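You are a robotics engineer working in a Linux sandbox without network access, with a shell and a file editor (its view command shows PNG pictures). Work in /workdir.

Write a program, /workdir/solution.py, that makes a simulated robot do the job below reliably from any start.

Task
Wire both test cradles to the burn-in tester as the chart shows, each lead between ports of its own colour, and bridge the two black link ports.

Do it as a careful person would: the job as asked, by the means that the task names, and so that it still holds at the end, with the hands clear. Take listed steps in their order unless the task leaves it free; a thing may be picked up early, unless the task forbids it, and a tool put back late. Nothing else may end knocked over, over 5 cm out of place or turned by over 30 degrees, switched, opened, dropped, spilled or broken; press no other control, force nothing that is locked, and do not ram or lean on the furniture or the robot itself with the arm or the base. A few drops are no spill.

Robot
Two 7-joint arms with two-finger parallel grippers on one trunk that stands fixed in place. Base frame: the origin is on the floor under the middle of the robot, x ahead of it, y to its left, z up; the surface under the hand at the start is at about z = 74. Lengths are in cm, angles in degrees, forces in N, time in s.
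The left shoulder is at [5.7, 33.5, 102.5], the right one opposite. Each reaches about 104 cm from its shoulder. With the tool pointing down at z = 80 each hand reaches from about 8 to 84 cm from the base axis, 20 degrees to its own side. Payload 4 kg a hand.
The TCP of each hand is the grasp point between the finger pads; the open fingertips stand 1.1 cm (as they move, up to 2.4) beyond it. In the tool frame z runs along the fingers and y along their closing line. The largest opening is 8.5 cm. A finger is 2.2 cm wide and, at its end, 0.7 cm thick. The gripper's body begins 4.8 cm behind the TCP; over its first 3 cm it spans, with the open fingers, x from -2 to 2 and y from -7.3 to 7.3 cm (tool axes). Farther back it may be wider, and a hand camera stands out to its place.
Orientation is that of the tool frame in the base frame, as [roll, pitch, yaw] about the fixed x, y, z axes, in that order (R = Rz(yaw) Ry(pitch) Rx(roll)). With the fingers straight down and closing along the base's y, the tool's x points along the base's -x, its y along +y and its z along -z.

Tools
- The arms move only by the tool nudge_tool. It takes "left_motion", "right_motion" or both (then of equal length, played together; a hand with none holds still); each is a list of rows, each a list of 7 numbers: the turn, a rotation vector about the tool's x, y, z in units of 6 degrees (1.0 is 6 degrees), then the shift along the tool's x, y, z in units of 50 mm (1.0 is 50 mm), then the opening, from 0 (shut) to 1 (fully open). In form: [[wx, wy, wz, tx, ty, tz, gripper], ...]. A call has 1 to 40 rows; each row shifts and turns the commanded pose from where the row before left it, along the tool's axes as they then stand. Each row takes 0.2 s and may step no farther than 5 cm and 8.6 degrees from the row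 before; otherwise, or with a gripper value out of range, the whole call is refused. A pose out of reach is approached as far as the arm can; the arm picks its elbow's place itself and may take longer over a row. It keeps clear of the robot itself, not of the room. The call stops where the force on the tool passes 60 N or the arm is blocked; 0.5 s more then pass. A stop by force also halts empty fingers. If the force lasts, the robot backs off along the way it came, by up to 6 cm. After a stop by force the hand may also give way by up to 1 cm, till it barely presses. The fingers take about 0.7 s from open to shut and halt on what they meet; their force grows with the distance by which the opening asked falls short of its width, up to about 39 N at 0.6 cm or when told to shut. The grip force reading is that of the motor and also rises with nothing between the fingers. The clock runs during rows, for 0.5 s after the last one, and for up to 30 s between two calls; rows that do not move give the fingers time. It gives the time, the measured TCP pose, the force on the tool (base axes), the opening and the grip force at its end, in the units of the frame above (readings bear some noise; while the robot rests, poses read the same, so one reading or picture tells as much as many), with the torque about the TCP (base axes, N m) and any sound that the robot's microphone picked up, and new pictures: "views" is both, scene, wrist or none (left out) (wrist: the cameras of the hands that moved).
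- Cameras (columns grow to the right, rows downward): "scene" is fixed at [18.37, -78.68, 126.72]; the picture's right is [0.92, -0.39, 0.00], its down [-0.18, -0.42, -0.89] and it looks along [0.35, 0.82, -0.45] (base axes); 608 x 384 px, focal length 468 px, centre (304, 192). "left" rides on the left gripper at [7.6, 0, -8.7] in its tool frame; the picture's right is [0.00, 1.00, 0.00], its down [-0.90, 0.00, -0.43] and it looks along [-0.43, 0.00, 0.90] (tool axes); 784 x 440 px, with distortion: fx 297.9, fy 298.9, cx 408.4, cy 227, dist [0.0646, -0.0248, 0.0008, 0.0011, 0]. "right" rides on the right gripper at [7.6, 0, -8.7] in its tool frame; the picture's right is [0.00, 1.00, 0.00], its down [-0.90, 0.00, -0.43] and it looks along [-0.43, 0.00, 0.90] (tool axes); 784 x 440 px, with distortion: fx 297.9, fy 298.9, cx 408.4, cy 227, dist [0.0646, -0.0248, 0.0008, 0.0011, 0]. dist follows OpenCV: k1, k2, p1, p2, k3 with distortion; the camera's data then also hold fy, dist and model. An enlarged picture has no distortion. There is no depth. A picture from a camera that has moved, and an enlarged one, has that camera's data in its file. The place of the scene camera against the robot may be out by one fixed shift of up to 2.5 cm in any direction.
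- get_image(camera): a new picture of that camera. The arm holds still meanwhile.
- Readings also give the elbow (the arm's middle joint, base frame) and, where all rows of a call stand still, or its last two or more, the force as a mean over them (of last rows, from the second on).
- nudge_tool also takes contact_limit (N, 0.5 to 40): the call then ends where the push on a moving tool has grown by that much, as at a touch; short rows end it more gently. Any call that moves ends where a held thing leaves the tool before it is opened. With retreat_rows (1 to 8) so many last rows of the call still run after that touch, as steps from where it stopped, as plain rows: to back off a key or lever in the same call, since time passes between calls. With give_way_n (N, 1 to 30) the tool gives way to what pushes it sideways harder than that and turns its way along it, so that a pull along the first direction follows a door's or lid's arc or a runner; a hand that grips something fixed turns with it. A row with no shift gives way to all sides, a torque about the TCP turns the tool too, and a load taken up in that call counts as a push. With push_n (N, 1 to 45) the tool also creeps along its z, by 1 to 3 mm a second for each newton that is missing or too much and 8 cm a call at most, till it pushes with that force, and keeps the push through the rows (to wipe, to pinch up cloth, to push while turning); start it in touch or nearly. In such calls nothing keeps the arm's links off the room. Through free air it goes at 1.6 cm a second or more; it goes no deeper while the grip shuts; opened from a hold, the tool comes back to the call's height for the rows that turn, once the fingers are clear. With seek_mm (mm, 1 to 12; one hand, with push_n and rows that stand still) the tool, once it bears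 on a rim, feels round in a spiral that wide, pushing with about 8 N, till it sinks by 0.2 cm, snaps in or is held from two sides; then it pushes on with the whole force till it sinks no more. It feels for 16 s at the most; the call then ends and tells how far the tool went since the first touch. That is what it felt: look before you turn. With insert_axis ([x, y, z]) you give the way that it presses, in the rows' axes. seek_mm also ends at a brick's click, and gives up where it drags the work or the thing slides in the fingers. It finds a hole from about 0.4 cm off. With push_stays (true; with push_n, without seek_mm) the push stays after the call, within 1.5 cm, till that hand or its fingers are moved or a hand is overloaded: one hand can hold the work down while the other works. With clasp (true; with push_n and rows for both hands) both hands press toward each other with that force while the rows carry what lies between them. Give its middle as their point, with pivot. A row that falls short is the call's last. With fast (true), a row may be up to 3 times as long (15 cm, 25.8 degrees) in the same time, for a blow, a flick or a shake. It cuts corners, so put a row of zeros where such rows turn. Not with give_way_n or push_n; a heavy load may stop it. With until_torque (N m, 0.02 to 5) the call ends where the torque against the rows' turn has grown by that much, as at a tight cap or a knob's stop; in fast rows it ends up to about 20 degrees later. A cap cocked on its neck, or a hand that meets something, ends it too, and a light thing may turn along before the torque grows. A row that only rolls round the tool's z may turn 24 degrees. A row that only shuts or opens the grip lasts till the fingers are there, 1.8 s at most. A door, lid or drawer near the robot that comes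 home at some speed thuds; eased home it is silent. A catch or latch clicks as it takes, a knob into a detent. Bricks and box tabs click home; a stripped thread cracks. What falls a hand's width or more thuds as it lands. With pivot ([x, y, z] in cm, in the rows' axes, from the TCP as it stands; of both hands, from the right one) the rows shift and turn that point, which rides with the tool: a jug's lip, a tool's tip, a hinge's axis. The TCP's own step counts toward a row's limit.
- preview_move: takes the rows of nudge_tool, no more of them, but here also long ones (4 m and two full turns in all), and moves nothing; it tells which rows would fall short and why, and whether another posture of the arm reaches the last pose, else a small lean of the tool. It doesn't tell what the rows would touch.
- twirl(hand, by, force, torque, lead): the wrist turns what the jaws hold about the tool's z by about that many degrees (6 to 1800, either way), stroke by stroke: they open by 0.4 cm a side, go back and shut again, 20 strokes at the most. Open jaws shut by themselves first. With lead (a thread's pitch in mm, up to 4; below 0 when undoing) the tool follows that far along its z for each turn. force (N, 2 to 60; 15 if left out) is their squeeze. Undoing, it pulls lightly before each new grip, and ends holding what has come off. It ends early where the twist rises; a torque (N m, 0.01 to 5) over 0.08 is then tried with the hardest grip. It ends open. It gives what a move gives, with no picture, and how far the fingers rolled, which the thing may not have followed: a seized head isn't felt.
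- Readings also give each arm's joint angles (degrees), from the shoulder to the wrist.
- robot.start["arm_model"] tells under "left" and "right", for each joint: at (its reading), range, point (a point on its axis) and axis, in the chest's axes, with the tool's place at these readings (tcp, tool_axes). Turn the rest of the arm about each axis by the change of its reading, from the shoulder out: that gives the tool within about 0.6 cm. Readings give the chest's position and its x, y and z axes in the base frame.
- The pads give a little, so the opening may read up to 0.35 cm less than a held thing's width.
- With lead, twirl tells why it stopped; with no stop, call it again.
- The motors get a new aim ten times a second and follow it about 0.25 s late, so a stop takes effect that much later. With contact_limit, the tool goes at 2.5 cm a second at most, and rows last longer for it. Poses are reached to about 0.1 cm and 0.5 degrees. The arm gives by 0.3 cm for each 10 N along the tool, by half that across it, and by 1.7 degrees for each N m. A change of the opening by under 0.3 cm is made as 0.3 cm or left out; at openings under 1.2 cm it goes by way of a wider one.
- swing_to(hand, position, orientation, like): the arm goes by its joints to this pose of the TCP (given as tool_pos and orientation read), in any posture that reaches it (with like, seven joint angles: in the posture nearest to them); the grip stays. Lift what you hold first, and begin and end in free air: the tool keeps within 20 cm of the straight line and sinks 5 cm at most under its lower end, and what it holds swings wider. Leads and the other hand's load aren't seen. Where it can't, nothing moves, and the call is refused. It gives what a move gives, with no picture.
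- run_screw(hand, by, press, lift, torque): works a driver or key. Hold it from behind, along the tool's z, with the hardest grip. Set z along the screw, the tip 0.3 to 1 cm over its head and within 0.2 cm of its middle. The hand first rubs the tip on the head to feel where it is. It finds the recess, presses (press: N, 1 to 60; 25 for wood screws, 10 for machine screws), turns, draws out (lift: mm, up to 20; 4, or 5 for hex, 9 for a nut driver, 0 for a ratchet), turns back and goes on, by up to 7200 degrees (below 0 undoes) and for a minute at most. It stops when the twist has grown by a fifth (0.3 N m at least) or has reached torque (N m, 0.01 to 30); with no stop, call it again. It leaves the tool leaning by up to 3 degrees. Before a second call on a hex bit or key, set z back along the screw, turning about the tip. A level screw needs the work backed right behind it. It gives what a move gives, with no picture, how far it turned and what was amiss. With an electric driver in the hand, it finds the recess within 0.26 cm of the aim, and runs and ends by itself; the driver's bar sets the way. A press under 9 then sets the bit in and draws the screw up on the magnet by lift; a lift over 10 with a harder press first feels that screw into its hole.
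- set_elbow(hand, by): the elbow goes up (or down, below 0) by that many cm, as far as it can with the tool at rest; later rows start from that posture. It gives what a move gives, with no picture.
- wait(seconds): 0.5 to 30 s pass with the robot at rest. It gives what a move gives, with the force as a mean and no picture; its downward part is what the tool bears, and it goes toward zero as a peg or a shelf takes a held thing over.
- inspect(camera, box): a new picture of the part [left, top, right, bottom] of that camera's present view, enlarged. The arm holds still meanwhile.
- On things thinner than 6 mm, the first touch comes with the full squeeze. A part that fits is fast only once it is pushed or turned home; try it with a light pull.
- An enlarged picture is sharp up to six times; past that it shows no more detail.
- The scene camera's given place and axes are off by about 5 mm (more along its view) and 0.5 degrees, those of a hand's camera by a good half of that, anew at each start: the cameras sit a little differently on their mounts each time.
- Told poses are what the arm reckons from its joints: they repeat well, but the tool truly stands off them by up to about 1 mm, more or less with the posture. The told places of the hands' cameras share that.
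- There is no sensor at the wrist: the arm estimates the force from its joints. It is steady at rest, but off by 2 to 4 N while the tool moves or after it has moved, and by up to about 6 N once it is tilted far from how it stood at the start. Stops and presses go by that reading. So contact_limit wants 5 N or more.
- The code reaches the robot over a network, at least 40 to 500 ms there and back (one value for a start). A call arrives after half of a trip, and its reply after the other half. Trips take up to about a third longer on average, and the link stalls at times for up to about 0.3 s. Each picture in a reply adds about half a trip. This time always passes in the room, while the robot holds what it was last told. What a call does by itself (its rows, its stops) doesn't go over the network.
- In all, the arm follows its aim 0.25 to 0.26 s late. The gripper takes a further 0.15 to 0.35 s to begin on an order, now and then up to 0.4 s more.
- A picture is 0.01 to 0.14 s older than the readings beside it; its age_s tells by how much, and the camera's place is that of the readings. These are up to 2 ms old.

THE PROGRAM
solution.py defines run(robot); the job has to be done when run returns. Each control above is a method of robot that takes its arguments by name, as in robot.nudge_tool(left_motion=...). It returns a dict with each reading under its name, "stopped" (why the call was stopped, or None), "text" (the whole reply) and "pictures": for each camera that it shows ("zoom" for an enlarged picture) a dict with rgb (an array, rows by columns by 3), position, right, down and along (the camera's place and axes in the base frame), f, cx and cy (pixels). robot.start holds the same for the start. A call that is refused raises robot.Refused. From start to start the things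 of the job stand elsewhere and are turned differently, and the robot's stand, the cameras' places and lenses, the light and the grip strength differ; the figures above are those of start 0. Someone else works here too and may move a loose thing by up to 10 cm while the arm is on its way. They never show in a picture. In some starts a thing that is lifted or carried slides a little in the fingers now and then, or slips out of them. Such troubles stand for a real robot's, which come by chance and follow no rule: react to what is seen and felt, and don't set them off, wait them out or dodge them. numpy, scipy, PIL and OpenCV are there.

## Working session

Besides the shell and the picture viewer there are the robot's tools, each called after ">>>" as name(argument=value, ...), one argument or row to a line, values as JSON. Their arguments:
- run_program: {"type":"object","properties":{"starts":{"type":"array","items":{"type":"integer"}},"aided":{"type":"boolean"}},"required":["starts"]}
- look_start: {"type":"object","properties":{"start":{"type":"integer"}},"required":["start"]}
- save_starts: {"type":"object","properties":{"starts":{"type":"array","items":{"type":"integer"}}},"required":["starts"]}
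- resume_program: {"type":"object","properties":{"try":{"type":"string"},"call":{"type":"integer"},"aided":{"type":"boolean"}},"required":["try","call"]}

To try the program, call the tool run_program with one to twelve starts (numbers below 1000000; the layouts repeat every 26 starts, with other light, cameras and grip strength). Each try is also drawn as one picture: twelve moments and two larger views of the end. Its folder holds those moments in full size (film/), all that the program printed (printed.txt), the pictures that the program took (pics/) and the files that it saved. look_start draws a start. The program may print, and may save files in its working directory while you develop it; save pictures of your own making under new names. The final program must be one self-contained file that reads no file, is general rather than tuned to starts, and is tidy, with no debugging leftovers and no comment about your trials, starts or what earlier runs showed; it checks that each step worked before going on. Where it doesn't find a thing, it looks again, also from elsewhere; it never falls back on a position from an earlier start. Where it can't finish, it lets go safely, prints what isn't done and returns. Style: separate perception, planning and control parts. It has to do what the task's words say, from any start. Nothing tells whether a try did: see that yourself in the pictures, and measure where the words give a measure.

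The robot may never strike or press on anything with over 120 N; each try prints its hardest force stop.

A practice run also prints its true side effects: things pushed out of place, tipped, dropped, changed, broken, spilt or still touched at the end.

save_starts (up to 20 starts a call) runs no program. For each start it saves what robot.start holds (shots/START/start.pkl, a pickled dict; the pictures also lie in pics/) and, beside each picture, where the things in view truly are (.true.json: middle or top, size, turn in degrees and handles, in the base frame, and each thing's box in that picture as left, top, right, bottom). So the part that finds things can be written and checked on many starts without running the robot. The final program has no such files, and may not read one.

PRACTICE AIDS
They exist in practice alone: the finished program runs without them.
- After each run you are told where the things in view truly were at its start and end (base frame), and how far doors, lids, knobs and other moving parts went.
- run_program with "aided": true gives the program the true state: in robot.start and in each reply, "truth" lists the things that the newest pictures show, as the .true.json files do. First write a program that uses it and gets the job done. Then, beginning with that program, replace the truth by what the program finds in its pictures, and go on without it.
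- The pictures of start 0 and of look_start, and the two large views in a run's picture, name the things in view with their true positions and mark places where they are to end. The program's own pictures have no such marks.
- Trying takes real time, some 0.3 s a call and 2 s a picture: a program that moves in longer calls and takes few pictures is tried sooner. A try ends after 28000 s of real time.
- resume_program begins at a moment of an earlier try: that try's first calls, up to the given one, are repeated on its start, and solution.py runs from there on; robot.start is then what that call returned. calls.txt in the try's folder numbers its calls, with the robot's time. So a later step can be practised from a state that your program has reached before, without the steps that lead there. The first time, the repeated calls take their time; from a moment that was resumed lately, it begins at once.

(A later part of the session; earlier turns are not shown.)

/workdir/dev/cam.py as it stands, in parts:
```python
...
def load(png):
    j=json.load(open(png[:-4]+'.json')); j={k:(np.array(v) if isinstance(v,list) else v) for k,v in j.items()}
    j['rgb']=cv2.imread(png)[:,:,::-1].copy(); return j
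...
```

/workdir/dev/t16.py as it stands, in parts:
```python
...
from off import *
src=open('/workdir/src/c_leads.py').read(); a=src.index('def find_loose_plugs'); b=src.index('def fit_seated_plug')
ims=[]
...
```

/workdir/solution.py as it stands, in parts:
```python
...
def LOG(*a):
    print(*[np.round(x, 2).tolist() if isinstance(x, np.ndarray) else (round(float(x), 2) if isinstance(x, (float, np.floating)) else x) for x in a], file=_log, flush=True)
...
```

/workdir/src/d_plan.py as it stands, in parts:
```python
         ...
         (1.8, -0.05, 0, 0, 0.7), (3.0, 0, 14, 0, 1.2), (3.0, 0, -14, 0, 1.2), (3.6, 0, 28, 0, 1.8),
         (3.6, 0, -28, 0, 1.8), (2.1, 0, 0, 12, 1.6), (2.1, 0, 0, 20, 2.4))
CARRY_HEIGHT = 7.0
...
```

```bash
cd /workdir; cat dev/hooks.py dev/t30.py dev/t31.py dev/t32.py dev/sum.py; ls -la /tmp/sc | head -50
```

```text
# ---- development hooks ----
import pickle, time, os, sys, traceback
_log = open('log.txt', 'w')
def LOG(*a):
    print(*[np.round(x, 2).tolist() if isinstance(x, np.ndarray) else (round(float(x), 2) if isinstance(x, (float, np.floating)) else x) for x in a], file=_log, flush=True)
_n = [0]; _calls = [0]
_vi = View.__init__
def _view_init(self, picture, camera, tool, opening):
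    _vi(self, picture, camera, tool, opening); self.index = _n[0]; _n[0] += 1
    with open('views.pkl', 'ab') as f: pickle.dump((self.index, camera.mount_error, camera.table_colour, tool.p, tool.R, opening), f)
View.__init__ = _view_init
_pl = Arm._play
def _play(self, rows, **o):
    before = self.reply; ok = _pl(self, rows, **o)
    if self.reply is before: LOG('NOTE REFUSED')
    pass; r = self.reply; h = self.hand
    extra = [l for l in r['text'].split('\n') if l and not l.startswith(('left', 'right', 'chest', 'clock'))]
    LOG('   mv', h[0], 't', r['clock'], len(rows), o, r[h + '_tool_pos'], r[h + '_orientation'], 'F', r[h + '_ft_force'], 'w', self.width, 'j7', r[h + '_joint angles'][6], extra)
    return ok
Arm._play = _play
_rs = read_scene
def read_scene(views, rig, low, high, doubt):
    t = time.time(); sc = _rs(views, rig, low, high, doubt)
    with open('scenes.pkl', 'ab') as f: pickle.dump(([v.index for v in views], rig.ports, low, high, doubt), f)
    LOG('SCENE', views[0].index, 'cpu', time.time() - t, 'wall', int(_wall()), ' '.join('%s%s(%.1f,%.1f,%.1f|%d q%.2f%s)' % (COLOUR_NAME[p.colour][:3], '' if p.port is None else p.port, *(p.pose.p - [0, 0, 74]), p.pose.yaw, p.quality, '' if p.partner else ' single') for p in sc.plugs if p.port is None))
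    return sc
def _wall(): return os.fstat(_log.fileno()).st_mtime % 100000
_ps = Planner.steps
def _steps(self, scene, home):
    t = time.time(); r = _ps(self, scene, home); LOG('  plan cpu', time.time() - t, len(r))
    with open('plans.pkl', 'ab') as f: pickle.dump((_n[0], self.clutter, set(home), self.hand), f)
    return r
Planner.steps = _steps
from off import *
import re
# t30.py part : read every second logged scene anew and keep it
part=int(sys.argv[1]); os.makedirs('/tmp/sc',exist_ok=True)
runs=[d.split('/')[-1] for d in sorted(glob.glob('/workdir/runs/02[56]*')+glob.glob('/workdir/runs/030*'))]
for n in runs[part::2]:
    R=Run(n); out={}
    for idx,*_ in R.S[::2]:
        args=R.args(idx[0]); sc=read_scene(*args)
        out[idx[0]]=(args[1].ports,args[2],args[4],sc.cords.astype(np.float32),[(p.colour,p.pose.p,p.pose.R,p.port,p.quality,None if p.partner is None else sc.plugs.index(p.partner),p.cord,getattr(p,'second',False)) for p in sc.plugs])
    pickle.dump(out,open(f'/tmp/sc/{n}.pkl','wb'))
import glob,re,collections
# steps between the first and the second plug of a lead
H=collections.Counter(); rows=[]
for d in sorted(glob.glob('/workdir/runs/02[56]*')+glob.glob('/workdir/runs/030*')):
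    open_={}; last=None; L=[l for l in open(d+'/log.txt') if l.startswith(('STEP','FAILED'))]
    for k,l in enumerate(L):
        if not l.startswith('STEP'): continue
        m=re.match(r'STEP (\w+) \[(.*?), (.*?), .*?\] (\S+) port (\S+) cost (\S+)',l); c,port,cost=m[1],m[5],float(m[6])
        ok=port!='None' and not (k+1<len(L) and L[k+1].startswith('FAILED'))
        if c in open_:
            open_[c].append((round(cost,1),port))
            if ok:
                H[len(open_[c])]+=1
                if len(open_[c])>3 or max(open_[c])[0]>-8: rows.append((d.split('/')[-1],c,open_[c]))
                del open_[c]
        elif ok: open_[c]=[]
print(sorted(H.items()))
for r in rows: print(r[0],r[1],' '.join('%s%s'%(a,'' if b=='None' else '>'+b) for a,b in r[2]))
import glob,re,collections,numpy as np
rows=[]
for d in sorted(glob.glob('/workdir/runs/02[56]*')+glob.glob('/workdir/runs/03[03]*')):
    L=open(d+'/log.txt').read().split('\n')
    for k,l in enumerate(L):
        if l.startswith('  HOME') and L[k-2].startswith('  gap'):
            z=float(re.search(r'\} \[\S+, \S+, (\S+)\]',L[k-3])[1]); w=float(re.search(r' w (\S+)',L[k-1])[1]); p=l.split()
            rows.append((z,w<0.9,p[3]=='True',float(p[2]),d.split('/')[-1]))
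Z=np.array([r[:4] for r in rows])
for a,b in zip([79,80.0,80.15,80.3,80.4,80.5,80.6,80.7],[80.0,80.15,80.3,80.4,80.5,80.6,80.7,82]):
    m=(Z[:,0]>=a)&(Z[:,0]<b); print(a,b,m.sum(),'slipped',int(Z[m,1].sum()),'snapped at once',int(Z[m,2].sum()))
print([r for r in rows if r[1]])
import sys,glob,re
# sum.py prefix [-v] : steps and anything unusual (only unusual steps without -v)
V='-v' in sys.argv
for d in sorted(glob.glob(f'/workdir/runs/{sys.argv[1]}*')):
    rows=[]; first=None; t=0; n=0; slides=0; w0=w1=None; last=''
    for l in open(d+'/log.txt'):
        l=l.rstrip()
        if l.startswith('   mv'): t=float(l.split()[3])
        if l.startswith('SCENE'):
            first=l.split()[1]; w1=int(l.split()[5]); w0=w0 or w1
        elif l.startswith('STEP'):
            m=re.match(r'STEP (\w+) \[(.*?), (.*?), (.*?)\] (\S+) port (\S+) cost (\S+) (\S+) open (\S+) tip (\S+) entry (.*) place \[(.*?), (.*?), .* rank (\d+)',l)
            c,x,y,z,yaw,port,cost,gc,op,tip,en,px,py,rank=m.groups(); n+=1; slides+=port=='None'
            rows.append([f'{first} {c[:3]}({float(x):.0f},{float(y):.0f}|{yaw})>'+(port if port!="None" else f'({float(px):.0f},{float(py):.0f})')+f' g{float(gc):.1f}'+('' if en=='None' else ' e'+re.sub(r'(\.\d)\d',r'\1',en.replace(', 0.0]',']').replace(' ','')))+(" TOW" if "tow True" in l else "")+(f" r{rank}" if rank!='0' else ''),''])
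        elif not rows: continue
        elif l.startswith('  ready'):
            m=re.search(r'q (\S+) \[(.*?), (.*?),',l)
            if m and (float(m[1])<0.55 or abs(float(m[2]))>0.4 or abs(float(m[3]))>0.4): rows[-1][1]+=f' rq{m[1]}({m[2]},{m[3]})'
        elif l.startswith('  sight'):
            m=re.search(r'sight (\d+) q (\S+) \[(.*?), (.*?), (.*?)\] \[.*?, (.*?),',l)
            if float(m[2])<0.5 or abs(float(m[3]))>0.3 or abs(float(m[5]))>0.2 or abs(float(m[6]))>3: rows[-1][1]+=f' s{m[1]}q{m[2]}({m[3]},{m[5]},{m[6]})'
        elif l.startswith('  hole None'): rows[-1][1]+=' nohole'
        elif l.startswith('  seek'): rows[-1][1]+=' SEEK'+l.split()[-1]
        elif l.startswith('  HOME'): last=l.split()[3]
        elif l.startswith('  relaxed'):
            p=l.split()
            if abs(float(p[2]))>0.2 or float(p[2])>0.12 or last!='True': rows[-1][1]+=f' home{p[1]}({p[2]},{p[3]}){last[0]}'
        elif l.startswith(('FAILED','NOSTEP','NOTE','OUT (')): rows[-1][1]+=' '+l
        elif 'passed its limit' in l: rows[-1][1]+=' FORCESTOP'
    pr=open(d+'/printed.txt').read().strip().split('\n')[-1][:150] if glob.glob(d+'/printed.txt') else '?'
    print('==',d.split('/')[-1],'L%d'%(int(d.split('start')[-1])%26),n,'steps',slides,'slides','t',t,'wall',w0,w1,pr)
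    for a,b in rows:
        if V or b: print(' ',a+b)
total 75544
drwxr-xr-x  2 agent agent    4096 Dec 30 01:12 .
drwxrwxrwt 11 root  root     4096 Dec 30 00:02 ..
-rw-r--r--  1 agent agent 1632351 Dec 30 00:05 025_start129.pkl
-rw-r--r--  1 agent agent 2273211 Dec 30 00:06 025_start130.pkl
-rw-r--r--  1 agent agent 1820241 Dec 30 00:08 025_start131.pkl
-rw-r--r--  1 agent agent 2148899 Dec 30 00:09 025_start132.pkl
-rw-r--r--  1 agent agent 1912106 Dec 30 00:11 025_start133.pkl
-rw-r--r--  1 agent agent 2090540 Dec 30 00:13 025_start134.pkl
-rw-r--r--  1 agent agent 1937728 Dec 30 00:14 025_start135.pkl
-rw-r--r--  1 agent agent 3063132 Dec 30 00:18 025_start136.pkl
-rw-r--r--  1 agent agent 1783238 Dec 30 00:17 025_start137.pkl
-rw-r--r--  1 agent agent 1735896 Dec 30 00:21 025_start138.pkl
-rw-r--r--  1 agent agent 2952508 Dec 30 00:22 025_start139.pkl
-rw-r--r--  1 agent agent 1791548 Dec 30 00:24 025_start140.pkl
-rw-r--r--  1 agent agent 1761866 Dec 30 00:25 026_start141.pkl
-rw-r--r--  1 agent agent 2027884 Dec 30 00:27 026_start142.pkl
-rw-r--r--  1 agent agent 2037948 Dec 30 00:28 026_start143.pkl
-rw-r--r--  1 agent agent 7023380 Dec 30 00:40 026_start144.pkl
-rw-r--r--  1 agent agent 1755442 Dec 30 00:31 026_start145.pkl
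-rw-r--r--  1 agent agent 1718430 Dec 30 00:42 026_start146.pkl
-rw-r--r--  1 agent agent 1464697 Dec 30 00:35 026_start147.pkl
-rw-r--r--  1 agent agent 1528133 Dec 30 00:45 026_start148.pkl
-rw-r--r--  1 agent agent 1226762 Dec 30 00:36 026_start149.pkl
-rw-r--r--  1 agent agent 1853712 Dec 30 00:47 026_start150.pkl
-rw-r--r--  1 agent agent 1820300 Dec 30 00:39 026_start151.pkl
-rw-r--r--  1 agent agent 1774057 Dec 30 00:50 026_start152.pkl
-rw-r--r--  1 agent agent 1681606 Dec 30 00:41 030_start153.pkl
-rw-r--r--  1 agent agent 1812783 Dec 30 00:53 030_start154.pkl
-rw-r--r--  1 agent agent 1789428 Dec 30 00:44 030_start155.pkl
-rw-r--r--  1 agent agent 2405866 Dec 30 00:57 030_start156.pkl
-rw-r--r--  1 agent agent 1869881 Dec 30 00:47 030_start157.pkl
-rw-r--r--  1 agent agent 1926757 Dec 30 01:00 030_start158.pkl
-rw-r--r--  1 agent agent 1838625 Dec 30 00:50 030_start159.pkl
-rw-r--r--  1 agent agent 2691144 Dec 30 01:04 030_start160.pkl
-rw-r--r--  1 agent agent 2046003 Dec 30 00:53 030_start161.pkl
-rw-r--r--  1 agent agent 1668067 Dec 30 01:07 030_start167.pkl
-rw-r--r--  1 agent agent 2693246 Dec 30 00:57 030_start168.pkl
-rw-r--r--  1 agent agent 3719123 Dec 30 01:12 030_start170.pkl
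```

```bash
cd /workdir/dev; cat > t33.py <<'EOF'
import glob,re,pickle,numpy as np,collections
N={1:'red',2:'blu',3:'gre',4:'yel',5:'bla'}
tot=collections.Counter()
for f in sorted(glob.glob('/tmp/sc/*.pkl')):
    run=f.split('/')[-1][:-4]; D=pickle.load(open(f,'rb'))
    logged={}
    for l in open(f'/workdir/runs/{run}/log.txt'):
        if l.startswith('SCENE'):
            logged[int(l.split()[1])]=[(m[1],float(m[2]),float(m[3]),float(m[4]),int(m[5]),float(m[6]),bool(m[7])) for m in re.finditer(r'(\w{3})\((\S+?),(\S+?),(\S+?)\|(\S+) q([\d.]+)( single)?\)',l)]
    for first,(ports,low,doubt,cords,plugs) in D.items():
        old=logged[first]; new=[(N[c],p[0],p[1],p[2]-74,np.degrees(np.arctan2(-R[0,1],R[1,1])),q,par is None,sec) for c,p,R,port,q,par,cord,sec in plugs if port is None]
        tot['scenes']+=1; tot['plugs']+=len(new)
        hand='L' if low[1]>-30 else 'R'
        out=[]
        for n in new:
            m=[o for o in old if o[0]==n[0] and np.hypot(o[1]-n[1],o[2]-n[2])<1.5]
            s='%s(%.1f,%.1f,%.1f|%d q%.2f%s%s)'%(*n[:6],' single'*n[6],' 2nd'*int(n[7]))
            own=(n[2]>-5) if hand=='L' else (n[2]<5)
            if not m: out.append('NEW'+('' if own else '-far')+' '+s); tot['new']+=1
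            elif abs((m[0][4]-n[4]+180)%360-180)>40: out.append('FLIP '+s+' was %d q%.2f'%m[0][4:6]); tot['flip']+=1
            elif m[0][6]!=n[6] and own: out.append('PAIR '+s); tot['pair']+=1
        for o in old:
            if not [n for n in new if o[0]==n[0] and np.hypot(o[1]-n[1],o[2]-n[2])<1.5]: out.append('LOST %s'%(o,)); tot['lost']+=1
        if out: print(run,first,hand,doubt,'; '.join(out))
print(tot)
EOF
python t33.py | cut -c1-260 | tail -90
```

```text
025_start132 206 R 0 NEW yel(49.1,-22.4,1.2|1 q0.53 single 2nd)
025_start132 233 R 0 PAIR gre(53.9,-34.6,0.7|16 q0.57 single)
025_start134 269 R 0 NEW red(62.6,-1.3,1.7|56 q0.64)
025_start135 143 R 0 PAIR gre(67.5,-36.7,0.7|3 q0.90); NEW gre(67.9,-32.6,0.8|4 q0.70)
025_start135 158 R 0 PAIR gre(67.5,-36.7,0.7|3 q0.82); NEW gre(67.9,-32.6,0.8|4 q0.69)
025_start135 176 R 0 PAIR gre(67.5,-36.7,0.7|4 q0.89); NEW gre(67.9,-32.6,0.8|4 q0.73)
025_start138 69 L 0 PAIR gre(58.0,35.8,0.7|9 q0.98); NEW gre(57.9,31.7,0.6|9 q0.67 2nd)
025_start138 84 L 0 PAIR gre(58.0,35.8,0.7|9 q0.99); NEW gre(57.9,31.7,0.6|9 q0.66 2nd)
026_start142 21 L 0 NEW red(48.5,30.1,0.7|0 q0.55 single)
026_start142 96 L 0 PAIR yel(49.9,21.1,0.7|4 q0.63); NEW yel(49.5,19.6,0.8|5 q0.57)
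026_start142 141 L 0 FLIP yel(49.0,18.7,0.8|5 q0.69) was -174 q0.57
026_start144 120 L 0 PAIR blu(53.8,2.1,0.8|-65 q0.96 single); PAIR blu(59.3,14.3,0.8|23 q0.65 single)
026_start147 146 R 0 PAIR red(47.9,-23.1,0.8|-3 q0.72); PAIR red(47.5,-24.5,0.9|1 q0.55 2nd)
026_start148 191 R 0 PAIR red(48.8,-25.2,0.8|0 q0.93); NEW red(49.4,-22.3,0.7|-8 q0.72 2nd)
026_start148 209 R 0 PAIR red(48.8,-25.1,0.8|-1 q0.87); NEW red(49.4,-22.2,0.7|-8 q0.73 2nd)
026_start150 33 L 0 FLIP blu(54.5,15.6,0.7|-23 q0.91) was 155 q0.69
030_start156 252 R 0 PAIR blu(53.7,-6.6,0.8|79 q0.91); PAIR blu(55.2,-8.2,0.9|67 q0.84 single); FLIP blu(53.1,-13.7,1.1|80 q0.65) was -98 q0.57
030_start160 251 R 0 PAIR red(50.6,-22.1,0.7|-4 q0.95); NEW red(51.7,-18.0,0.7|-2 q0.69 2nd)
030_start160 269 R 0 PAIR red(50.6,-22.0,0.7|-4 q0.94); NEW red(51.7,-18.0,0.7|-2 q0.62 2nd)
030_start160 281 R 2 PAIR red(50.6,-22.1,0.7|-4 q0.97); NEW red(51.8,-18.0,0.6|-2 q0.69 2nd); FLIP yel(49.3,15.9,2.1|-33 q0.48) was 138 q0.47
030_start160 293 L 0 NEW yel(49.1,16.1,1.7|-41 q0.58 single 2nd)
030_start160 305 R 1 PAIR red(50.6,-22.1,0.7|-4 q0.93); NEW red(51.6,-18.0,0.7|-2 q0.71 2nd); NEW-far yel(49.2,15.7,2.3|-30 q0.56)
030_start160 317 R 3 PAIR red(50.6,-22.1,0.7|-4 q0.95); NEW red(51.8,-18.0,0.7|-2 q0.73 2nd); NEW-far blu(49.4,16.4,1.8|-22 q0.52); LOST ('blu', 58.7, -49.6, 0.7, -86, 0.4, True)
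030_start160 329 R 0 PAIR red(50.6,-22.0,0.7|-4 q0.93); NEW red(51.6,-18.0,0.7|-3 q0.61 2nd)
030_start160 341 R 2 PAIR red(50.6,-22.1,0.8|-4 q0.94); NEW red(51.7,-18.0,0.7|-3 q0.64 2nd); NEW-far yel(49.2,16.0,2.0|-35 q0.50)
030_start161 143 R 0 PAIR gre(67.5,-36.6,0.7|3 q0.92); NEW gre(67.9,-32.5,0.8|4 q0.72)
030_start161 158 R 0 PAIR gre(67.5,-36.6,0.7|3 q0.90); NEW gre(67.9,-32.5,0.8|4 q0.72)
030_start161 206 R 0 PAIR gre(67.5,-36.6,0.7|3 q0.91); NEW gre(67.8,-32.5,0.8|4 q0.70)
030_start161 221 R 1 PAIR gre(67.5,-36.6,0.7|5 q0.88); NEW gre(67.9,-32.6,0.8|3 q0.76)
030_start161 233 R 0 PAIR gre(62.3,-38.3,0.8|-14 q1.00); NEW gre(67.6,-32.6,0.8|-4 q0.76)
030_start168 180 L 1 NEW yel(48.6,15.5,0.7|-64 q0.82 2nd)
030_start170 288 R 0 FLIP blu(57.0,-8.4,0.8|-56 q0.93) was 124 q0.79
030_start170 345 L 0 PAIR blu(66.8,17.0,0.9|38 q0.60)
030_start170 363 L 0 PAIR blu(66.7,17.0,1.0|35 q0.57)
030_start170 378 L 1 PAIR blu(66.8,17.0,0.8|36 q0.67); PAIR blu(65.9,16.6,1.2|33 q0.54)
030_start170 390 L 0 PAIR blu(65.0,17.5,1.0|48 q0.60)
030_start170 402 L 2 PAIR blu(65.0,17.4,0.8|44 q0.74)
030_start170 450 L 1 PAIR blu(60.5,14.9,0.8|46 q0.75)
030_start170 462 L 3 NEW-far red(55.1,-6.9,1.5|46 q0.48); PAIR blu(60.5,14.9,0.9|47 q0.67); NEW blu(59.4,13.7,0.6|45 q0.44 2nd)
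Counter({'plugs': 4793, 'scenes': 704, 'pair': 35, 'new': 30, 'flip': 5, 'lost': 1})
```

```bash
cd /workdir; python - <<'EOF'
import re
p='src/d_plan.py'; s=open(p).read()
s=s.replace("(3.6, 0, -28, 0, 1.8), (2.1, 0, 0, 12, 1.6), (2.1, 0, 0, 20, 2.4))","(3.6, 0, -28, 0, 1.8), (2.1, 0, 0, 12, 1.6))")
open(p,'w').write(s)
p='src/c_leads.py'; s=open(p).read()
s=re.sub(r"        LOG\('  pass'.*\n","",s)
open(p,'w').write(s)
EOF
dev/build.sh; grep -n "GRIPS = " -A3 solution.py; rm -rf /tmp/src_036; cp -r src /tmp/src_036; df -h /workdir | tail -1; du -sh runs
```

```text
781:GRIPS = ((2.6, 0, 0, 0, 0), (2.1, 0, 0, 0, 0.2), (2.1, 0.2, 0, 0, 0.4), (2.1, -0.2, 0, 0, 0.4), (1.8, 0.05, 0, 0, 0.7),
782-         (1.8, -0.05, 0, 0, 0.7), (3.0, 0, 14, 0, 1.2), (3.0, 0, -14, 0, 1.2), (3.6, 0, 28, 0, 1.8),
783-         (3.6, 0, -28, 0, 1.8), (2.1, 0, 0, 12, 1.6))
784-CARRY_HEIGHT = 7.0
/dev/vda        252G   13G   70G  15% /
11G	runs
```

>>> run_program(
  starts=[196,186,187,190,194,195,180,222,162,163,165,166],
)

```text
start 196: the program ran to its end; ended at 2169 s after 917 calls; force stops 0; side effects: none; picture: runs/036_start196/film.png
truly, at the start (base frame, cm): red test lead middle [46.4, 32.7, 74.3]; red test plug middle [58.1, 34.5, 74.6], turned -91.0 degrees; red test plug middle [57.2, 30.5, 74.6], turned -91.0 degrees; blue test lead middle [45.7, 13.9, 74.4]; blue test plug middle [57.0, 17.9, 74.7], turned -79.0 degrees; blue test plug middle [56.8, 13.7, 74.7], turned -81.0 degrees; green test lead middle [49.6, 41.2, 74.3]; green test plug middle [61.4, 42.6, 74.6], turned -93.0 degrees; green test plug middle [60.4, 38.6, 74.6], turned -93.0 degrees; yellow test lead middle [53.0, 27.1, 74.3]; yellow test plug middle [64.7, 30.1, 74.6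], turned -91.0 degrees; yellow test plug middle [63.8, 26.1, 74.6], turned -91.0 degrees; red test lead middle [43.5, -12.5, 74.3]; red test plug middle [55.4, -12.5, 74.6], turned -99.0 degrees; red test plug middle [54.0, -16.3, 74.6], turned -99.0 degrees; blue test lead middle [44.5, 3.9, 74.3]
truly, at the end (base frame, cm): red test lead middle [57.8, 30.6, 76.3]; red test plug middle [68.3, 38.5, 78.2], turned -90.0 degrees; red test plug middle [68.3, 23.0, 78.2], turned -90.0 degrees; blue test lead middle [60.6, 23.4, 77.5]; blue test plug middle [68.3, 35.5, 78.2], turned -89.0 degrees; blue test plug middle [68.4, 20.0, 78.2], turned -90.0 degrees; green test lead middle [57.8, 24.6, 76.1]; green test plug middle [68.3, 32.5, 78.2], turned -90.0 degrees; green test plug middle [68.3, 17.0, 78.2], turned -90.0 degrees; yellow test lead middle [58.3, 21.9, 75.9]; yellow test plug middle [68.3, 29.5, 78.2], turned -90.0 degrees; yellow test plug middle [68.3, 14.0, 78.2], turned -90.0 degrees; red test lead middle [58.5, -7.0, 76.0]; red test plug middle [68.3, 3.0, 78.2], turned -89.0 degrees; red test plug middle [68.3, -12.5, 78.2], turned -90.0 degrees; blue test lead middle [57.8, -7.9, 76.3]
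Looking again for the blue plug: the plug is not where it was.
Looking again for the blue plug: the plug is not where it was.
All nine leads are plugged in.

start 186: the program ran to its end; ended at 2168 s after 869 calls; force stops 0; side effects: none; picture: runs/036_start186/film.png
truly, at the start (base frame, cm): red test lead middle [44.6, 26.4, 74.3]; red test plug middle [56.3, 28.7, 74.6], turned -88.0 degrees; red test plug middle [55.6, 24.6, 74.6], turned -88.0 degrees; blue test lead middle [39.4, 13.4, 74.3]; blue test plug middle [51.3, 13.2, 74.6], turned -100.0 degrees; blue test plug middle [49.8, 9.5, 74.6], turned -99.0 degrees; green test lead middle [46.6, 37.8, 74.3]; green test plug middle [58.3, 36.1, 74.6], turned -108.0 degrees; green test plug middle [56.4, 32.5, 74.6], turned -108.0 degrees; yellow test lead middle [48.3, 16.3, 74.3]; yellow test plug middle [58.8, 18.2, 74.6], turned -70.0 degrees; yellow test plug middle [59.5, 14.2, 74.6], turned -70.0 degrees; red test lead middle [40.2, -19.1, 74.3]; red test plug middle [52.0, -18.1, 74.6], turned -95.0 degrees; red test plug middle [50.9, -22.0, 74.6], turned -95.0 degrees; blue test lead middle [43.3, -5.7, 74.3]
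truly, at the end (base frame, cm): red test lead middle [52.8, 25.5, 76.2]; red test plug middle [63.3, 33.5, 78.2], turned -90.0 degrees; red test plug middle [63.3, 18.0, 78.2], turned -90.0 degrees; blue test lead middle [52.7, 22.6, 76.5]; blue test plug middle [63.3, 30.5, 78.2], turned -90.0 degrees; blue test plug middle [63.3, 15.0, 78.2], turned -90.0 degrees; green test lead middle [52.7, 19.6, 76.5]; green test plug middle [63.3, 27.5, 78.2], turned -90.0 degrees; green test plug middle [63.3, 12.0, 78.2], turned -90.0 degrees; yellow test lead middle [53.2, 18.5, 76.4]; yellow test plug middle [63.3, 24.5, 78.2], turned -90.0 degrees; yellow test plug middle [63.3, 9.0, 78.2], turned -90.0 degrees; red test lead middle [52.8, -10.6, 76.4]; red test plug middle [63.3, -2.0, 78.2], turned -90.0 degrees; red test plug middle [63.3, -17.5, 78.2], turned -90.0 degrees; blue test lead middle [53.2, -11.8, 75.8]
All nine leads are plugged in.

start 187: the program ran to its end; ended at 1863 s after 891 calls; force stops 0; side effects: none; picture: runs/036_start187/film.png
truly, at the start (base frame, cm): red test lead middle [44.4, 29.2, 74.4]; red test plug middle [56.3, 28.6, 74.7], turned -102.0 degrees; red test plug middle [54.7, 24.9, 74.6], turned -102.0 degrees; blue test lead middle [45.7, 12.6, 74.3]; blue test plug middle [57.6, 13.1, 74.6], turned -97.0 degrees; blue test plug middle [56.3, 9.2, 74.6], turned -97.0 degrees; green test lead middle [45.2, 33.6, 74.4]; green test plug middle [56.4, 37.8, 74.6], turned -79.0 degrees; green test plug middle [56.3, 33.7, 74.6], turned -79.0 degrees; yellow test lead middle [43.1, 20.9, 74.3]; yellow test plug middle [55.0, 20.9, 74.6], turned -99.0 degrees; yellow test plug middle [53.5, 17.1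, 74.6], turned -99.0 degrees; red test lead middle [40.9, -22.6, 74.3]; red test plug middle [51.9, -18.2, 74.6], turned -78.0 degrees; red test plug middle [52.0, -22.2, 74.6], turned -78.0 degrees; blue test lead middle [44.3, -2.5, 74.4]
truly, at the end (base frame, cm): red test lead middle [54.9, 22.7, 76.9]; red test plug middle [63.3, 33.5, 78.2], turned -89.0 degrees; red test plug middle [63.3, 18.0, 78.2], turned -90.0 degrees; blue test lead middle [54.0, 20.3, 76.7]; blue test plug middle [63.3, 30.5, 78.2], turned -90.0 degrees; blue test plug middle [63.3, 15.0, 78.2], turned -90.0 degrees; green test lead middle [53.8, 21.3, 77.4]; green test plug middle [63.3, 27.5, 78.2], turned -90.0 degrees; green test plug middle [63.3, 12.0, 78.2], turned -91.0 degrees; yellow test lead middle [52.8, 16.6, 76.2]; yellow test plug middle [63.3, 24.5, 78.2], turned -90.0 degrees; yellow test plug middle [63.3, 9.0, 78.2], turned -90.0 degrees; red test lead middle [52.8, -10.5, 76.4]; red test plug middle [63.3, -2.0, 78.2], turned -90.0 degrees; red test plug middle [63.3, -17.5, 78.2], turned -90.0 degrees; blue test lead middle [52.9, -11.9, 76.1]
Looking again for the red plug: the fingers did not shut on the plug alone.
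All nine leads are plugged in.

start 190: the program ran to its end; ended at 1833 s after 833 calls; force stops 0; side effects: none; picture: runs/036_start190/film.png
truly, at the start (base frame, cm): red test lead middle [40.1, 22.9, 74.3]; red test plug middle [52.0, 23.7, 74.6], turned -96.0 degrees; red test plug middle [50.8, 19.8, 74.6], turned -96.0 degrees; blue test lead middle [47.6, 10.2, 74.3]; blue test plug middle [59.3, 12.3, 74.6], turned -89.0 degrees; blue test plug middle [58.6, 8.3, 74.6], turned -89.0 degrees; green test lead middle [47.2, 31.8, 74.3]; green test plug middle [58.4, 35.7, 74.6], turned -80.0 degrees; green test plug middle [58.3, 31.6, 74.6], turned -80.0 degrees; yellow test lead middle [49.4, 22.6, 74.4]; yellow test plug middle [60.8, 20.7, 74.6], turned -108.0 degrees; yellow test plug middle [58.8, 17.1, 74.6], turned -108.0 degrees; red test lead middle [48.4, -23.8, 74.3]; red test plug middle [58.8, -17.9, 74.6], turned -70.0 degrees; red test plug middle [59.4, -21.9, 74.6], turned -70.0 degrees; blue test lead middle [46.1, -4.6, 74.3]
truly, at the end (base frame, cm): red test lead middle [59.1, 24.1, 76.4]; red test plug middle [68.3, 33.5, 78.2], turned -90.0 degrees; red test plug middle [68.3, 18.0, 78.2], turned -91.0 degrees; blue test lead middle [58.1, 21.7, 76.5]; blue test plug middle [68.3, 30.5, 78.2], turned -89.0 degrees; blue test plug middle [68.3, 15.0, 78.2], turned -90.0 degrees; green test lead middle [57.8, 19.6, 76.4]; green test plug middle [68.3, 27.5, 78.2], turned -90.0 degrees; green test plug middle [68.3, 12.0, 78.2], turned -90.0 degrees; yellow test lead middle [58.2, 17.9, 76.3]; yellow test plug middle [68.3, 24.5, 78.2], turned -131.0 degrees; yellow test plug middle [68.3, 9.0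, 78.2], turned -91.0 degrees; red test lead middle [57.9, -10.4, 76.1]; red test plug middle [68.3, -2.0, 78.2], turned -90.0 degrees; red test plug middle [68.3, -17.5, 78.2], turned -90.0 degrees; blue test lead middle [58.1, -11.6, 76.5]
Looking again for the blue plug: the fingers came down on something.
All nine leads are plugged in.

start 194: the program ran to its end; ended at 2281 s after 1063 calls; force stops 0; side effects: none; picture: runs/036_start194/film.png
truly, at the start (base frame, cm): red test lead middle [38.5, 28.0, 74.3]; red test plug middle [50.3, 29.9, 74.6], turned -91.0 degrees; red test plug middle [49.4, 25.7, 74.6], turned -92.0 degrees; blue test lead middle [47.1, 13.6, 74.3]; blue test plug middle [59.0, 12.8, 74.6], turned -103.0 degrees; blue test plug middle [57.3, 9.1, 74.6], turned -103.0 degrees; green test lead middle [47.9, 26.7, 74.4]; green test plug middle [59.5, 29.0, 74.6], turned -87.0 degrees; green test plug middle [58.9, 25.0, 74.6], turned -88.0 degrees; yellow test lead middle [39.0, 16.9, 74.4]; yellow test plug middle [50.2, 21.0, 74.6], turned -79.0 degrees; yellow test plug middle [50.1, 17.0, 74.6], turned -79.0 degrees; red test lead middle [39.5, -19.2, 74.3]; red test plug middle [51.2, -17.2, 74.6], turned -90.0 degrees; red test plug middle [50.4, -21.2, 74.6], turned -90.0 degrees; blue test lead middle [44.3, -2.5, 74.3]
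truly, at the end (base frame, cm): red test lead middle [52.7, 25.6, 76.5]; red test plug middle [63.3, 33.5, 78.2], turned -90.0 degrees; red test plug middle [63.3, 18.0, 78.2], turned -90.0 degrees; blue test lead middle [52.9, 21.7, 76.3]; blue test plug middle [63.3, 30.5, 78.2], turned -90.0 degrees; blue test plug middle [63.3, 15.0, 78.2], turned -90.0 degrees; green test lead middle [52.8, 20.4, 76.4]; green test plug middle [63.3, 27.5, 78.2], turned -90.0 degrees; green test plug middle [63.3, 12.0, 78.2], turned -91.0 degrees; yellow test lead middle [52.8, 16.5, 76.2]; yellow test plug middle [63.3, 24.5, 78.2], turned -90.0 degrees; yellow test plug middle [63.3, 9.0, 78.2], turned -90.0 degrees; red test lead middle [53.3, -11.6, 76.5]; red test plug middle [63.3, -2.0, 78.2], turned -89.0 degrees; red test plug middle [63.3, -17.5, 78.2], turned -90.0 degrees; blue test lead middle [52.8, -13.0, 76.4]
Looking again for the red plug: the plug slipped out.
All nine leads are plugged in.

start 195: the program ran to its end; ended at 1809 s after 868 calls; force stops 0; side effects: none; picture: runs/036_start195/film.png
truly, at the start (base frame, cm): red test lead middle [50.9, 32.3, 74.3]; red test plug middle [62.8, 33.3, 74.6], turned -95.0 degrees; red test plug middle [61.7, 29.4, 74.6], turned -95.0 degrees; blue test lead middle [43.0, 16.5, 74.3]; blue test plug middle [54.5, 20.5, 74.6], turned -78.0 degrees; blue test plug middle [54.1, 14.8, 74.6], turned -87.0 degrees; green test lead middle [40.5, 37.5, 74.3]; green test plug middle [51.7, 41.5, 74.6], turned -80.0 degrees; green test plug middle [51.6, 37.4, 74.6], turned -80.0 degrees; yellow test lead middle [52.7, 19.9, 74.3]; yellow test plug middle [64.3, 22.7, 74.6], turned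 -87.0 degrees; yellow test plug middle [63.6, 18.7, 74.6], turned -85.0 degrees; red test lead middle [46.1, -14.5, 74.3]; red test plug middle [57.9, -13.6, 74.6], turned -95.0 degrees; red test plug middle [56.8, -17.5, 74.6], turned -95.0 degrees; blue test lead middle [52.4, 0.9, 74.3]
truly, at the end (base frame, cm): red test lead middle [57.8, 30.5, 76.3]; red test plug middle [68.3, 38.5, 78.2], turned -90.0 degrees; red test plug middle [68.3, 23.0, 78.2], turned -90.0 degrees; blue test lead middle [57.8, 26.5, 77.3]; blue test plug middle [68.3, 35.5, 78.2], turned -90.0 degrees; blue test plug middle [68.3, 20.0, 78.2], turned -90.0 degrees; green test lead middle [57.6, 24.4, 77.3]; green test plug middle [68.3, 32.5, 78.2], turned -90.0 degrees; green test plug middle [68.3, 17.0, 78.2], turned -90.0 degrees; yellow test lead middle [58.3, 22.2, 76.8]; yellow test plug middle [68.3, 29.5, 78.2], turned -161.0 degrees; yellow test plug middle [68.3, 14.0, 78.2], turned 128.0 degrees; red test lead middle [58.3, -7.0, 76.6]; red test plug middle [68.3, 3.0, 78.2], turned -89.0 degrees; red test plug middle [68.3, -12.5, 78.2], turned -90.0 degrees; blue test lead middle [57.8, -8.6, 76.2]
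All nine leads are plugged in.

start 180: the program ran to its end; ended at 2069 s after 967 calls; force stops 0; side effects: none; picture: runs/036_start180/film.png
truly, at the start (base frame, cm): red test lead middle [41.3, 34.3, 74.3]; red test plug middle [53.2, 33.4, 74.6], turned -104.0 degrees; red test plug middle [51.4, 29.7, 74.6], turned -104.0 degrees; blue test lead middle [47.7, 17.5, 74.5]; blue test plug middle [59.8, 17.7, 74.7], turned -101.0 degrees; blue test plug middle [57.5, 11.9, 74.7], turned -107.0 degrees; green test lead middle [53.4, 38.7, 74.3]; green test plug middle [64.6, 42.7, 74.6], turned -80.0 degrees; green test plug middle [64.5, 38.6, 74.6], turned -80.0 degrees; yellow test lead middle [50.5, 19.3, 74.3]; yellow test plug middle [59.3, 27.4, 74.6], turned -58.0 degrees; yellow test plug middle [60.8, 23.6, 74.6], turned -57.0 degrees; red test lead middle [45.1, -13.0, 74.4]; red test plug middle [56.3, -13.8, 74.6], turned -104.0 degrees; red test plug middle [56.1, -16.6, 74.6], turned -102.0 degrees; blue test lead middle [46.7, -0.4, 74.3]
truly, at the end (base frame, cm): red test lead middle [57.8, 30.7, 76.4]; red test plug middle [68.3, 38.5, 78.2], turned -91.0 degrees; red test plug middle [68.3, 23.0, 78.2], turned -90.0 degrees; blue test lead middle [59.3, 27.8, 77.4]; blue test plug middle [68.3, 35.5, 78.2], turned 90.0 degrees; blue test plug middle [68.3, 20.0, 78.2], turned 90.0 degrees; green test lead middle [57.9, 24.6, 76.1]; green test plug middle [68.3, 32.5, 78.2], turned -90.0 degrees; green test plug middle [68.3, 17.0, 78.2], turned -90.0 degrees; yellow test lead middle [57.8, 22.0, 76.3]; yellow test plug middle [68.3, 29.5, 78.2], turned -90.0 degrees; yellow test plug middle [68.3,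 14.0, 78.2], turned -90.0 degrees; red test lead middle [57.9, -5.7, 76.5]; red test plug middle [68.3, 3.0, 78.2], turned -89.0 degrees; red test plug middle [68.3, -12.5, 78.2], turned -90.0 degrees; blue test lead middle [58.0, -8.3, 76.4]
Looking again for the blue plug: the fingers did not shut on the plug alone.
Looking again for the blue plug: the fingers did not shut on the plug alone.
Looking again for the blue plug: the fingers came down on something.
All nine leads are plugged in.

start 222: the program ran to its end; ended at 3172 s after 1264 calls; force stops 0; side effects: none; picture: runs/036_start222/film.png
truly, at the start (base frame, cm): red test lead middle [46.4, 32.7, 74.3]; red test plug middle [58.1, 34.5, 74.6], turned -91.0 degrees; red test plug middle [57.2, 30.5, 74.6], turned -91.0 degrees; blue test lead middle [45.7, 13.9, 74.4]; blue test plug middle [57.0, 17.9, 74.7], turned -79.0 degrees; blue test plug middle [56.8, 13.7, 74.7], turned -81.0 degrees; green test lead middle [49.6, 41.2, 74.3]; green test plug middle [61.4, 42.6, 74.6], turned -93.0 degrees; green test plug middle [60.4, 38.6, 74.6], turned -93.0 degrees; yellow test lead middle [53.0, 27.1, 74.3]; yellow test plug middle [64.7, 30.1, 74.6], turned -91.0 degrees; yellow test plug middle [63.8, 26.1, 74.6], turned -91.0 degrees; red test lead middle [43.5, -12.5, 74.3]; red test plug middle [55.4, -12.5, 74.6], turned -99.0 degrees; red test plug middle [54.0, -16.3, 74.6], turned -99.0 degrees; blue test lead middle [44.5, 3.9, 74.3]
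truly, at the end (base frame, cm): red test lead middle [57.9, 29.9, 76.8]; red test plug middle [68.3, 38.5, 78.2], turned -91.0 degrees; red test plug middle [68.3, 23.0, 78.2], turned -90.0 degrees; blue test lead middle [61.7, 24.5, 77.5]; blue test plug middle [68.3, 20.0, 78.2], turned -99.0 degrees; blue test plug middle [68.2, 35.4, 78.2], turned -88.0 degrees; green test lead middle [59.2, 23.0, 76.6]; green test plug middle [68.3, 32.5, 78.2], turned -89.0 degrees; green test plug middle [68.3, 17.0, 78.2], turned -91.0 degrees; yellow test lead middle [59.8, 21.5, 76.9]; yellow test plug middle [68.3, 29.5, 78.2], turned -90.0 degrees; yellow test plug middle [68.3, 14.0, 78.2], turned -91.0 degrees; red test lead middle [58.6, -7.0, 75.9]; red test plug middle [68.3, 3.0, 78.2], turned -90.0 degrees; red test plug middle [68.3, -12.5, 78.2], turned -90.0 degrees; blue test lead middle [61.7, -4.7, 77.9]
Looking again for the blue plug: the fingers did not shut on the plug alone.
All nine leads are plugged in.

start 162: the program ran to its end; ended at 1978 s after 894 calls; force stops 0; side effects: none; picture: runs/036_start162/film.png
truly, at the start (base frame, cm): red test lead middle [39.9, 29.7, 74.3]; red test plug middle [51.7, 28.3, 74.6], turned -106.0 degrees; red test plug middle [49.8, 24.7, 74.6], turned -106.0 degrees; blue test lead middle [38.6, 13.0, 74.3]; blue test plug middle [50.5, 13.8, 74.6], turned -95.0 degrees; blue test plug middle [49.3, 9.9, 74.6], turned -95.0 degrees; green test lead middle [45.1, 36.2, 74.3]; green test plug middle [56.9, 38.0, 74.6], turned -91.0 degrees; green test plug middle [56.0, 34.0, 74.6], turned -91.0 degrees; yellow test lead middle [46.1, 22.1, 74.3]; yellow test plug middle [58.1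, 22.5, 74.6], turned -102.0 degrees; yellow test plug middle [56.5, 18.8, 74.6], turned -102.0 degrees; red test lead middle [45.8, -20.7, 74.3]; red test plug middle [57.4, -18.1, 74.6], turned -85.0 degrees; red test plug middle [56.9, -22.2, 74.6], turned -88.0 degrees; blue test lead middle [44.7, -3.2, 74.3]
truly, at the end (base frame, cm): red test lead middle [53.4, 23.9, 76.9]; red test plug middle [63.3, 33.5, 78.2], turned -90.0 degrees; red test plug middle [63.3, 18.0, 78.2], turned -90.0 degrees; blue test lead middle [53.1, 21.3, 76.5]; blue test plug middle [63.3, 30.5, 78.2], turned -90.0 degrees; blue test plug middle [63.3, 15.0, 78.2], turned -90.0 degrees; green test lead middle [52.7, 20.0, 76.4]; green test plug middle [63.3, 27.5, 78.2], turned -90.0 degrees; green test plug middle [63.3, 12.0, 78.2], turned -90.0 degrees; yellow test lead middle [52.9, 17.8, 76.2]; yellow test plug middle [63.3, 24.5, 78.2], turned -90.0 degrees; yellow test plug middle [63.3, 9.0, 78.2], turned -90.0 degrees; red test lead middle [53.9, -10.3, 76.6]; red test plug middle [63.3, -17.5, 78.2], turned -90.0 degrees; red test plug middle [63.3, -2.0, 78.2], turned -90.0 degrees; blue test lead middle [53.2, -11.0, 76.3]
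All nine leads are plugged in.

start 163: the program ran to its end; ended at 2203 s after 952 calls; force stops 0; side effects: none; picture: runs/036_start163/film.png
truly, at the start (base frame, cm): red test lead middle [49.7, 31.5, 74.3]; red test plug middle [61.2, 34.4, 74.6], turned -86.0 degrees; red test plug middle [60.7, 30.3, 74.6], turned -86.0 degrees; blue test lead middle [43.6, 15.4, 74.3]; blue test plug middle [55.2, 18.0, 74.6], turned -87.0 degrees; blue test plug middle [54.6, 14.0, 74.6], turned -87.0 degrees; green test lead middle [39.6, 38.2, 74.3]; green test plug middle [51.0, 41.8, 74.6], turned -82.0 degrees; green test plug middle [50.7, 37.7, 74.6], turned -82.0 degrees; yellow test lead middle [42.1, 26.5, 74.3]; yellow test plug middle [53.9, 25.6, 74.6], turned -103.0 degrees; yellow test plug middle [52.2, 21.9, 74.6], turned -103.0 degrees; red test lead middle [44.5, -16.5, 74.3]; red test plug middle [55.8, -13.3, 74.6], turned -82.0 degrees; red test plug middle [55.5, -15.8, 74.6], turned -79.0 degrees; blue test lead middle [42.8, 2.4, 74.3]
truly, at the end (base frame, cm): red test lead middle [58.4, 29.6, 76.8]; red test plug middle [68.3, 38.5, 78.2], turned -90.0 degrees; red test plug middle [68.3, 23.0, 78.2], turned -90.0 degrees; blue test lead middle [58.0, 26.5, 76.5]; blue test plug middle [68.3, 35.5, 78.2], turned -90.0 degrees; blue test plug middle [68.3, 20.0, 78.2], turned -90.0 degrees; green test lead middle [57.7, 24.5, 76.6]; green test plug middle [68.3, 32.5, 78.1], turned -90.0 degrees; green test plug middle [68.3, 17.0, 78.2], turned -90.0 degrees; yellow test lead middle [58.0, 23.4, 76.4]; yellow test plug middle [68.3, 29.5, 78.2], turned -90.0 degrees; yellow test plug middle [68.3, 14.0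, 78.2], turned -90.0 degrees; red test lead middle [57.9, -5.6, 76.4]; red test plug middle [68.3, 3.0, 78.2], turned -90.0 degrees; red test plug middle [68.3, -12.5, 78.2], turned -90.0 degrees; blue test lead middle [57.8, -7.0, 76.3]
Looking again for the yellow plug: the plug was held back on the way.
Looking again for the blue plug: the fingers came down on something.
Looking again for the blue plug: the fingers came down on something.
Looking again for the red plug: the plug slipped out.
All nine leads are plugged in.

start 165: the program ran to its end; ended at 1915 s after 849 calls; force stops 1, the hardest at 70 N; side effects: none; picture: runs/036_start165/film.png
truly, at the start (base frame, cm): red test lead middle [47.5, 36.8, 74.3]; red test plug middle [59.2, 39.3, 74.6], turned -87.0 degrees; red test plug middle [58.6, 35.3, 74.6], turned -87.0 degrees; blue test lead middle [49.6, 20.3, 74.4]; blue test plug middle [61.1, 23.4, 74.6], turned -85.0 degrees; blue test plug middle [60.6, 19.3, 74.6], turned -86.0 degrees; green test lead middle [47.7, 45.3, 74.3]; green test plug middle [59.4, 47.1, 74.6], turned -91.0 degrees; green test plug middle [58.6, 43.1, 74.6], turned -91.0 degrees; yellow test lead middle [46.2, 29.0, 74.3]; yellow test plug middle [57.9, 31.1, 74.6], turned -89.0 degrees; yellow test plug middle [57.2, 27.1, 74.6], turned -89.0 degrees; red test lead middle [46.0, -9.8, 74.4]; red test plug middle [57.7, -7.9, 74.6], turned -91.0 degrees; red test plug middle [56.8, -12.0, 74.7], turned -89.0 degrees; blue test lead middle [48.4, 6.5, 74.4]
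truly, at the end (base frame, cm): red test lead middle [57.8, 35.3, 76.4]; red test plug middle [68.3, 43.5, 78.2], turned -90.0 degrees; red test plug middle [68.3, 28.0, 78.2], turned -90.0 degrees; blue test lead middle [59.1, 29.4, 77.0]; blue test plug middle [68.3, 40.5, 78.2], turned -90.0 degrees; blue test plug middle [68.3, 25.0, 78.2], turned -90.0 degrees; green test lead middle [57.6, 29.5, 77.0]; green test plug middle [68.3, 37.5, 78.2], turned -90.0 degrees; green test plug middle [68.3, 22.0, 78.2], turned -90.0 degrees; yellow test lead middle [57.8, 26.8, 76.4]; yellow test plug middle [68.3, 34.5, 78.2], turned -90.0 degrees; yellow test plug middle [68.3, 19.0, 78.2], turned -91.0 degrees; red test lead middle [58.0, -1.1, 76.1]; red test plug middle [68.3, 8.0, 78.2], turned -90.0 degrees; red test plug middle [68.3, -7.5, 78.2], turned -90.0 degrees; blue test lead middle [59.0, -0.4, 76.1]
Looking again for the yellow plug: the fingers did not shut on the plug alone.
Looking again for the blue plug: the fingers came down on something.
All nine leads are plugged in.

start 166: the program ran to its end; ended at 2015 s after 922 calls; force stops 0; side effects: none; picture: runs/036_start166/film.png
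truly, at the start (base frame, cm): red test lead middle [39.7, 19.9, 74.4]; red test plug middle [51.0, 19.3, 74.6], turned -106.0 degrees; red test plug middle [50.4, 15.4, 74.6], turned -103.0 degrees; blue test lead middle [39.1, 2.6, 74.3]; blue test plug middle [50.9, 3.0, 74.6], turned -98.0 degrees; blue test plug middle [49.6, -0.9, 74.6], turned -98.0 degrees; green test lead middle [44.9, 25.2, 74.4]; green test plug middle [57.0, 28.2, 74.6], turned -84.0 degrees; green test plug middle [55.3, 24.2, 74.6], turned -82.0 degrees; yellow test lead middle [49.1, 5.5, 74.3]; yellow test plug middle [58.4, 5.2, 74.6], turned -71.0 degrees; yellow test plug middle [59.0, 1.2, 74.6], turned -71.0 degrees; red test lead middle [42.3, -28.8, 74.3]; red test plug middle [54.1, -27.3, 74.6], turned -92.0 degrees; red test plug middle [53.2, -31.3, 74.6], turned -92.0 degrees; blue test lead middle [38.2, -11.7, 74.3]
truly, at the end (base frame, cm): red test lead middle [53.6, 13.5, 76.7]; red test plug middle [63.3, 23.5, 78.2], turned -89.0 degrees; red test plug middle [63.3, 8.0, 78.2], turned -90.0 degrees; blue test lead middle [53.1, 11.9, 76.5]; blue test plug middle [63.3, 20.5, 78.2], turned -90.0 degrees; blue test plug middle [63.3, 5.0, 78.2], turned -90.0 degrees; green test lead middle [55.2, 10.4, 77.5]; green test plug middle [63.2, 17.4, 78.2], turned -89.0 degrees; green test plug middle [63.3, 2.0, 78.2], turned -91.0 degrees; yellow test lead middle [53.9, 8.8, 76.2]; yellow test plug middle [63.2, 14.4, 78.2], turned -89.0 degrees; yellow test plug middle [63.3, -1.0, 78.2], turned -90.0 degrees; red test lead middle [53.4, -22.0, 76.5]; red test plug middle [63.3, -12.0, 78.2], turned -89.0 degrees; red test plug middle [63.3, -27.5, 78.2], turned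 -90.0 degrees; blue test lead middle [52.8, -22.7, 76.3]
Looking again for the yellow plug: the fingers did not shut on the plug alone.
All nine leads are plugged in.
```

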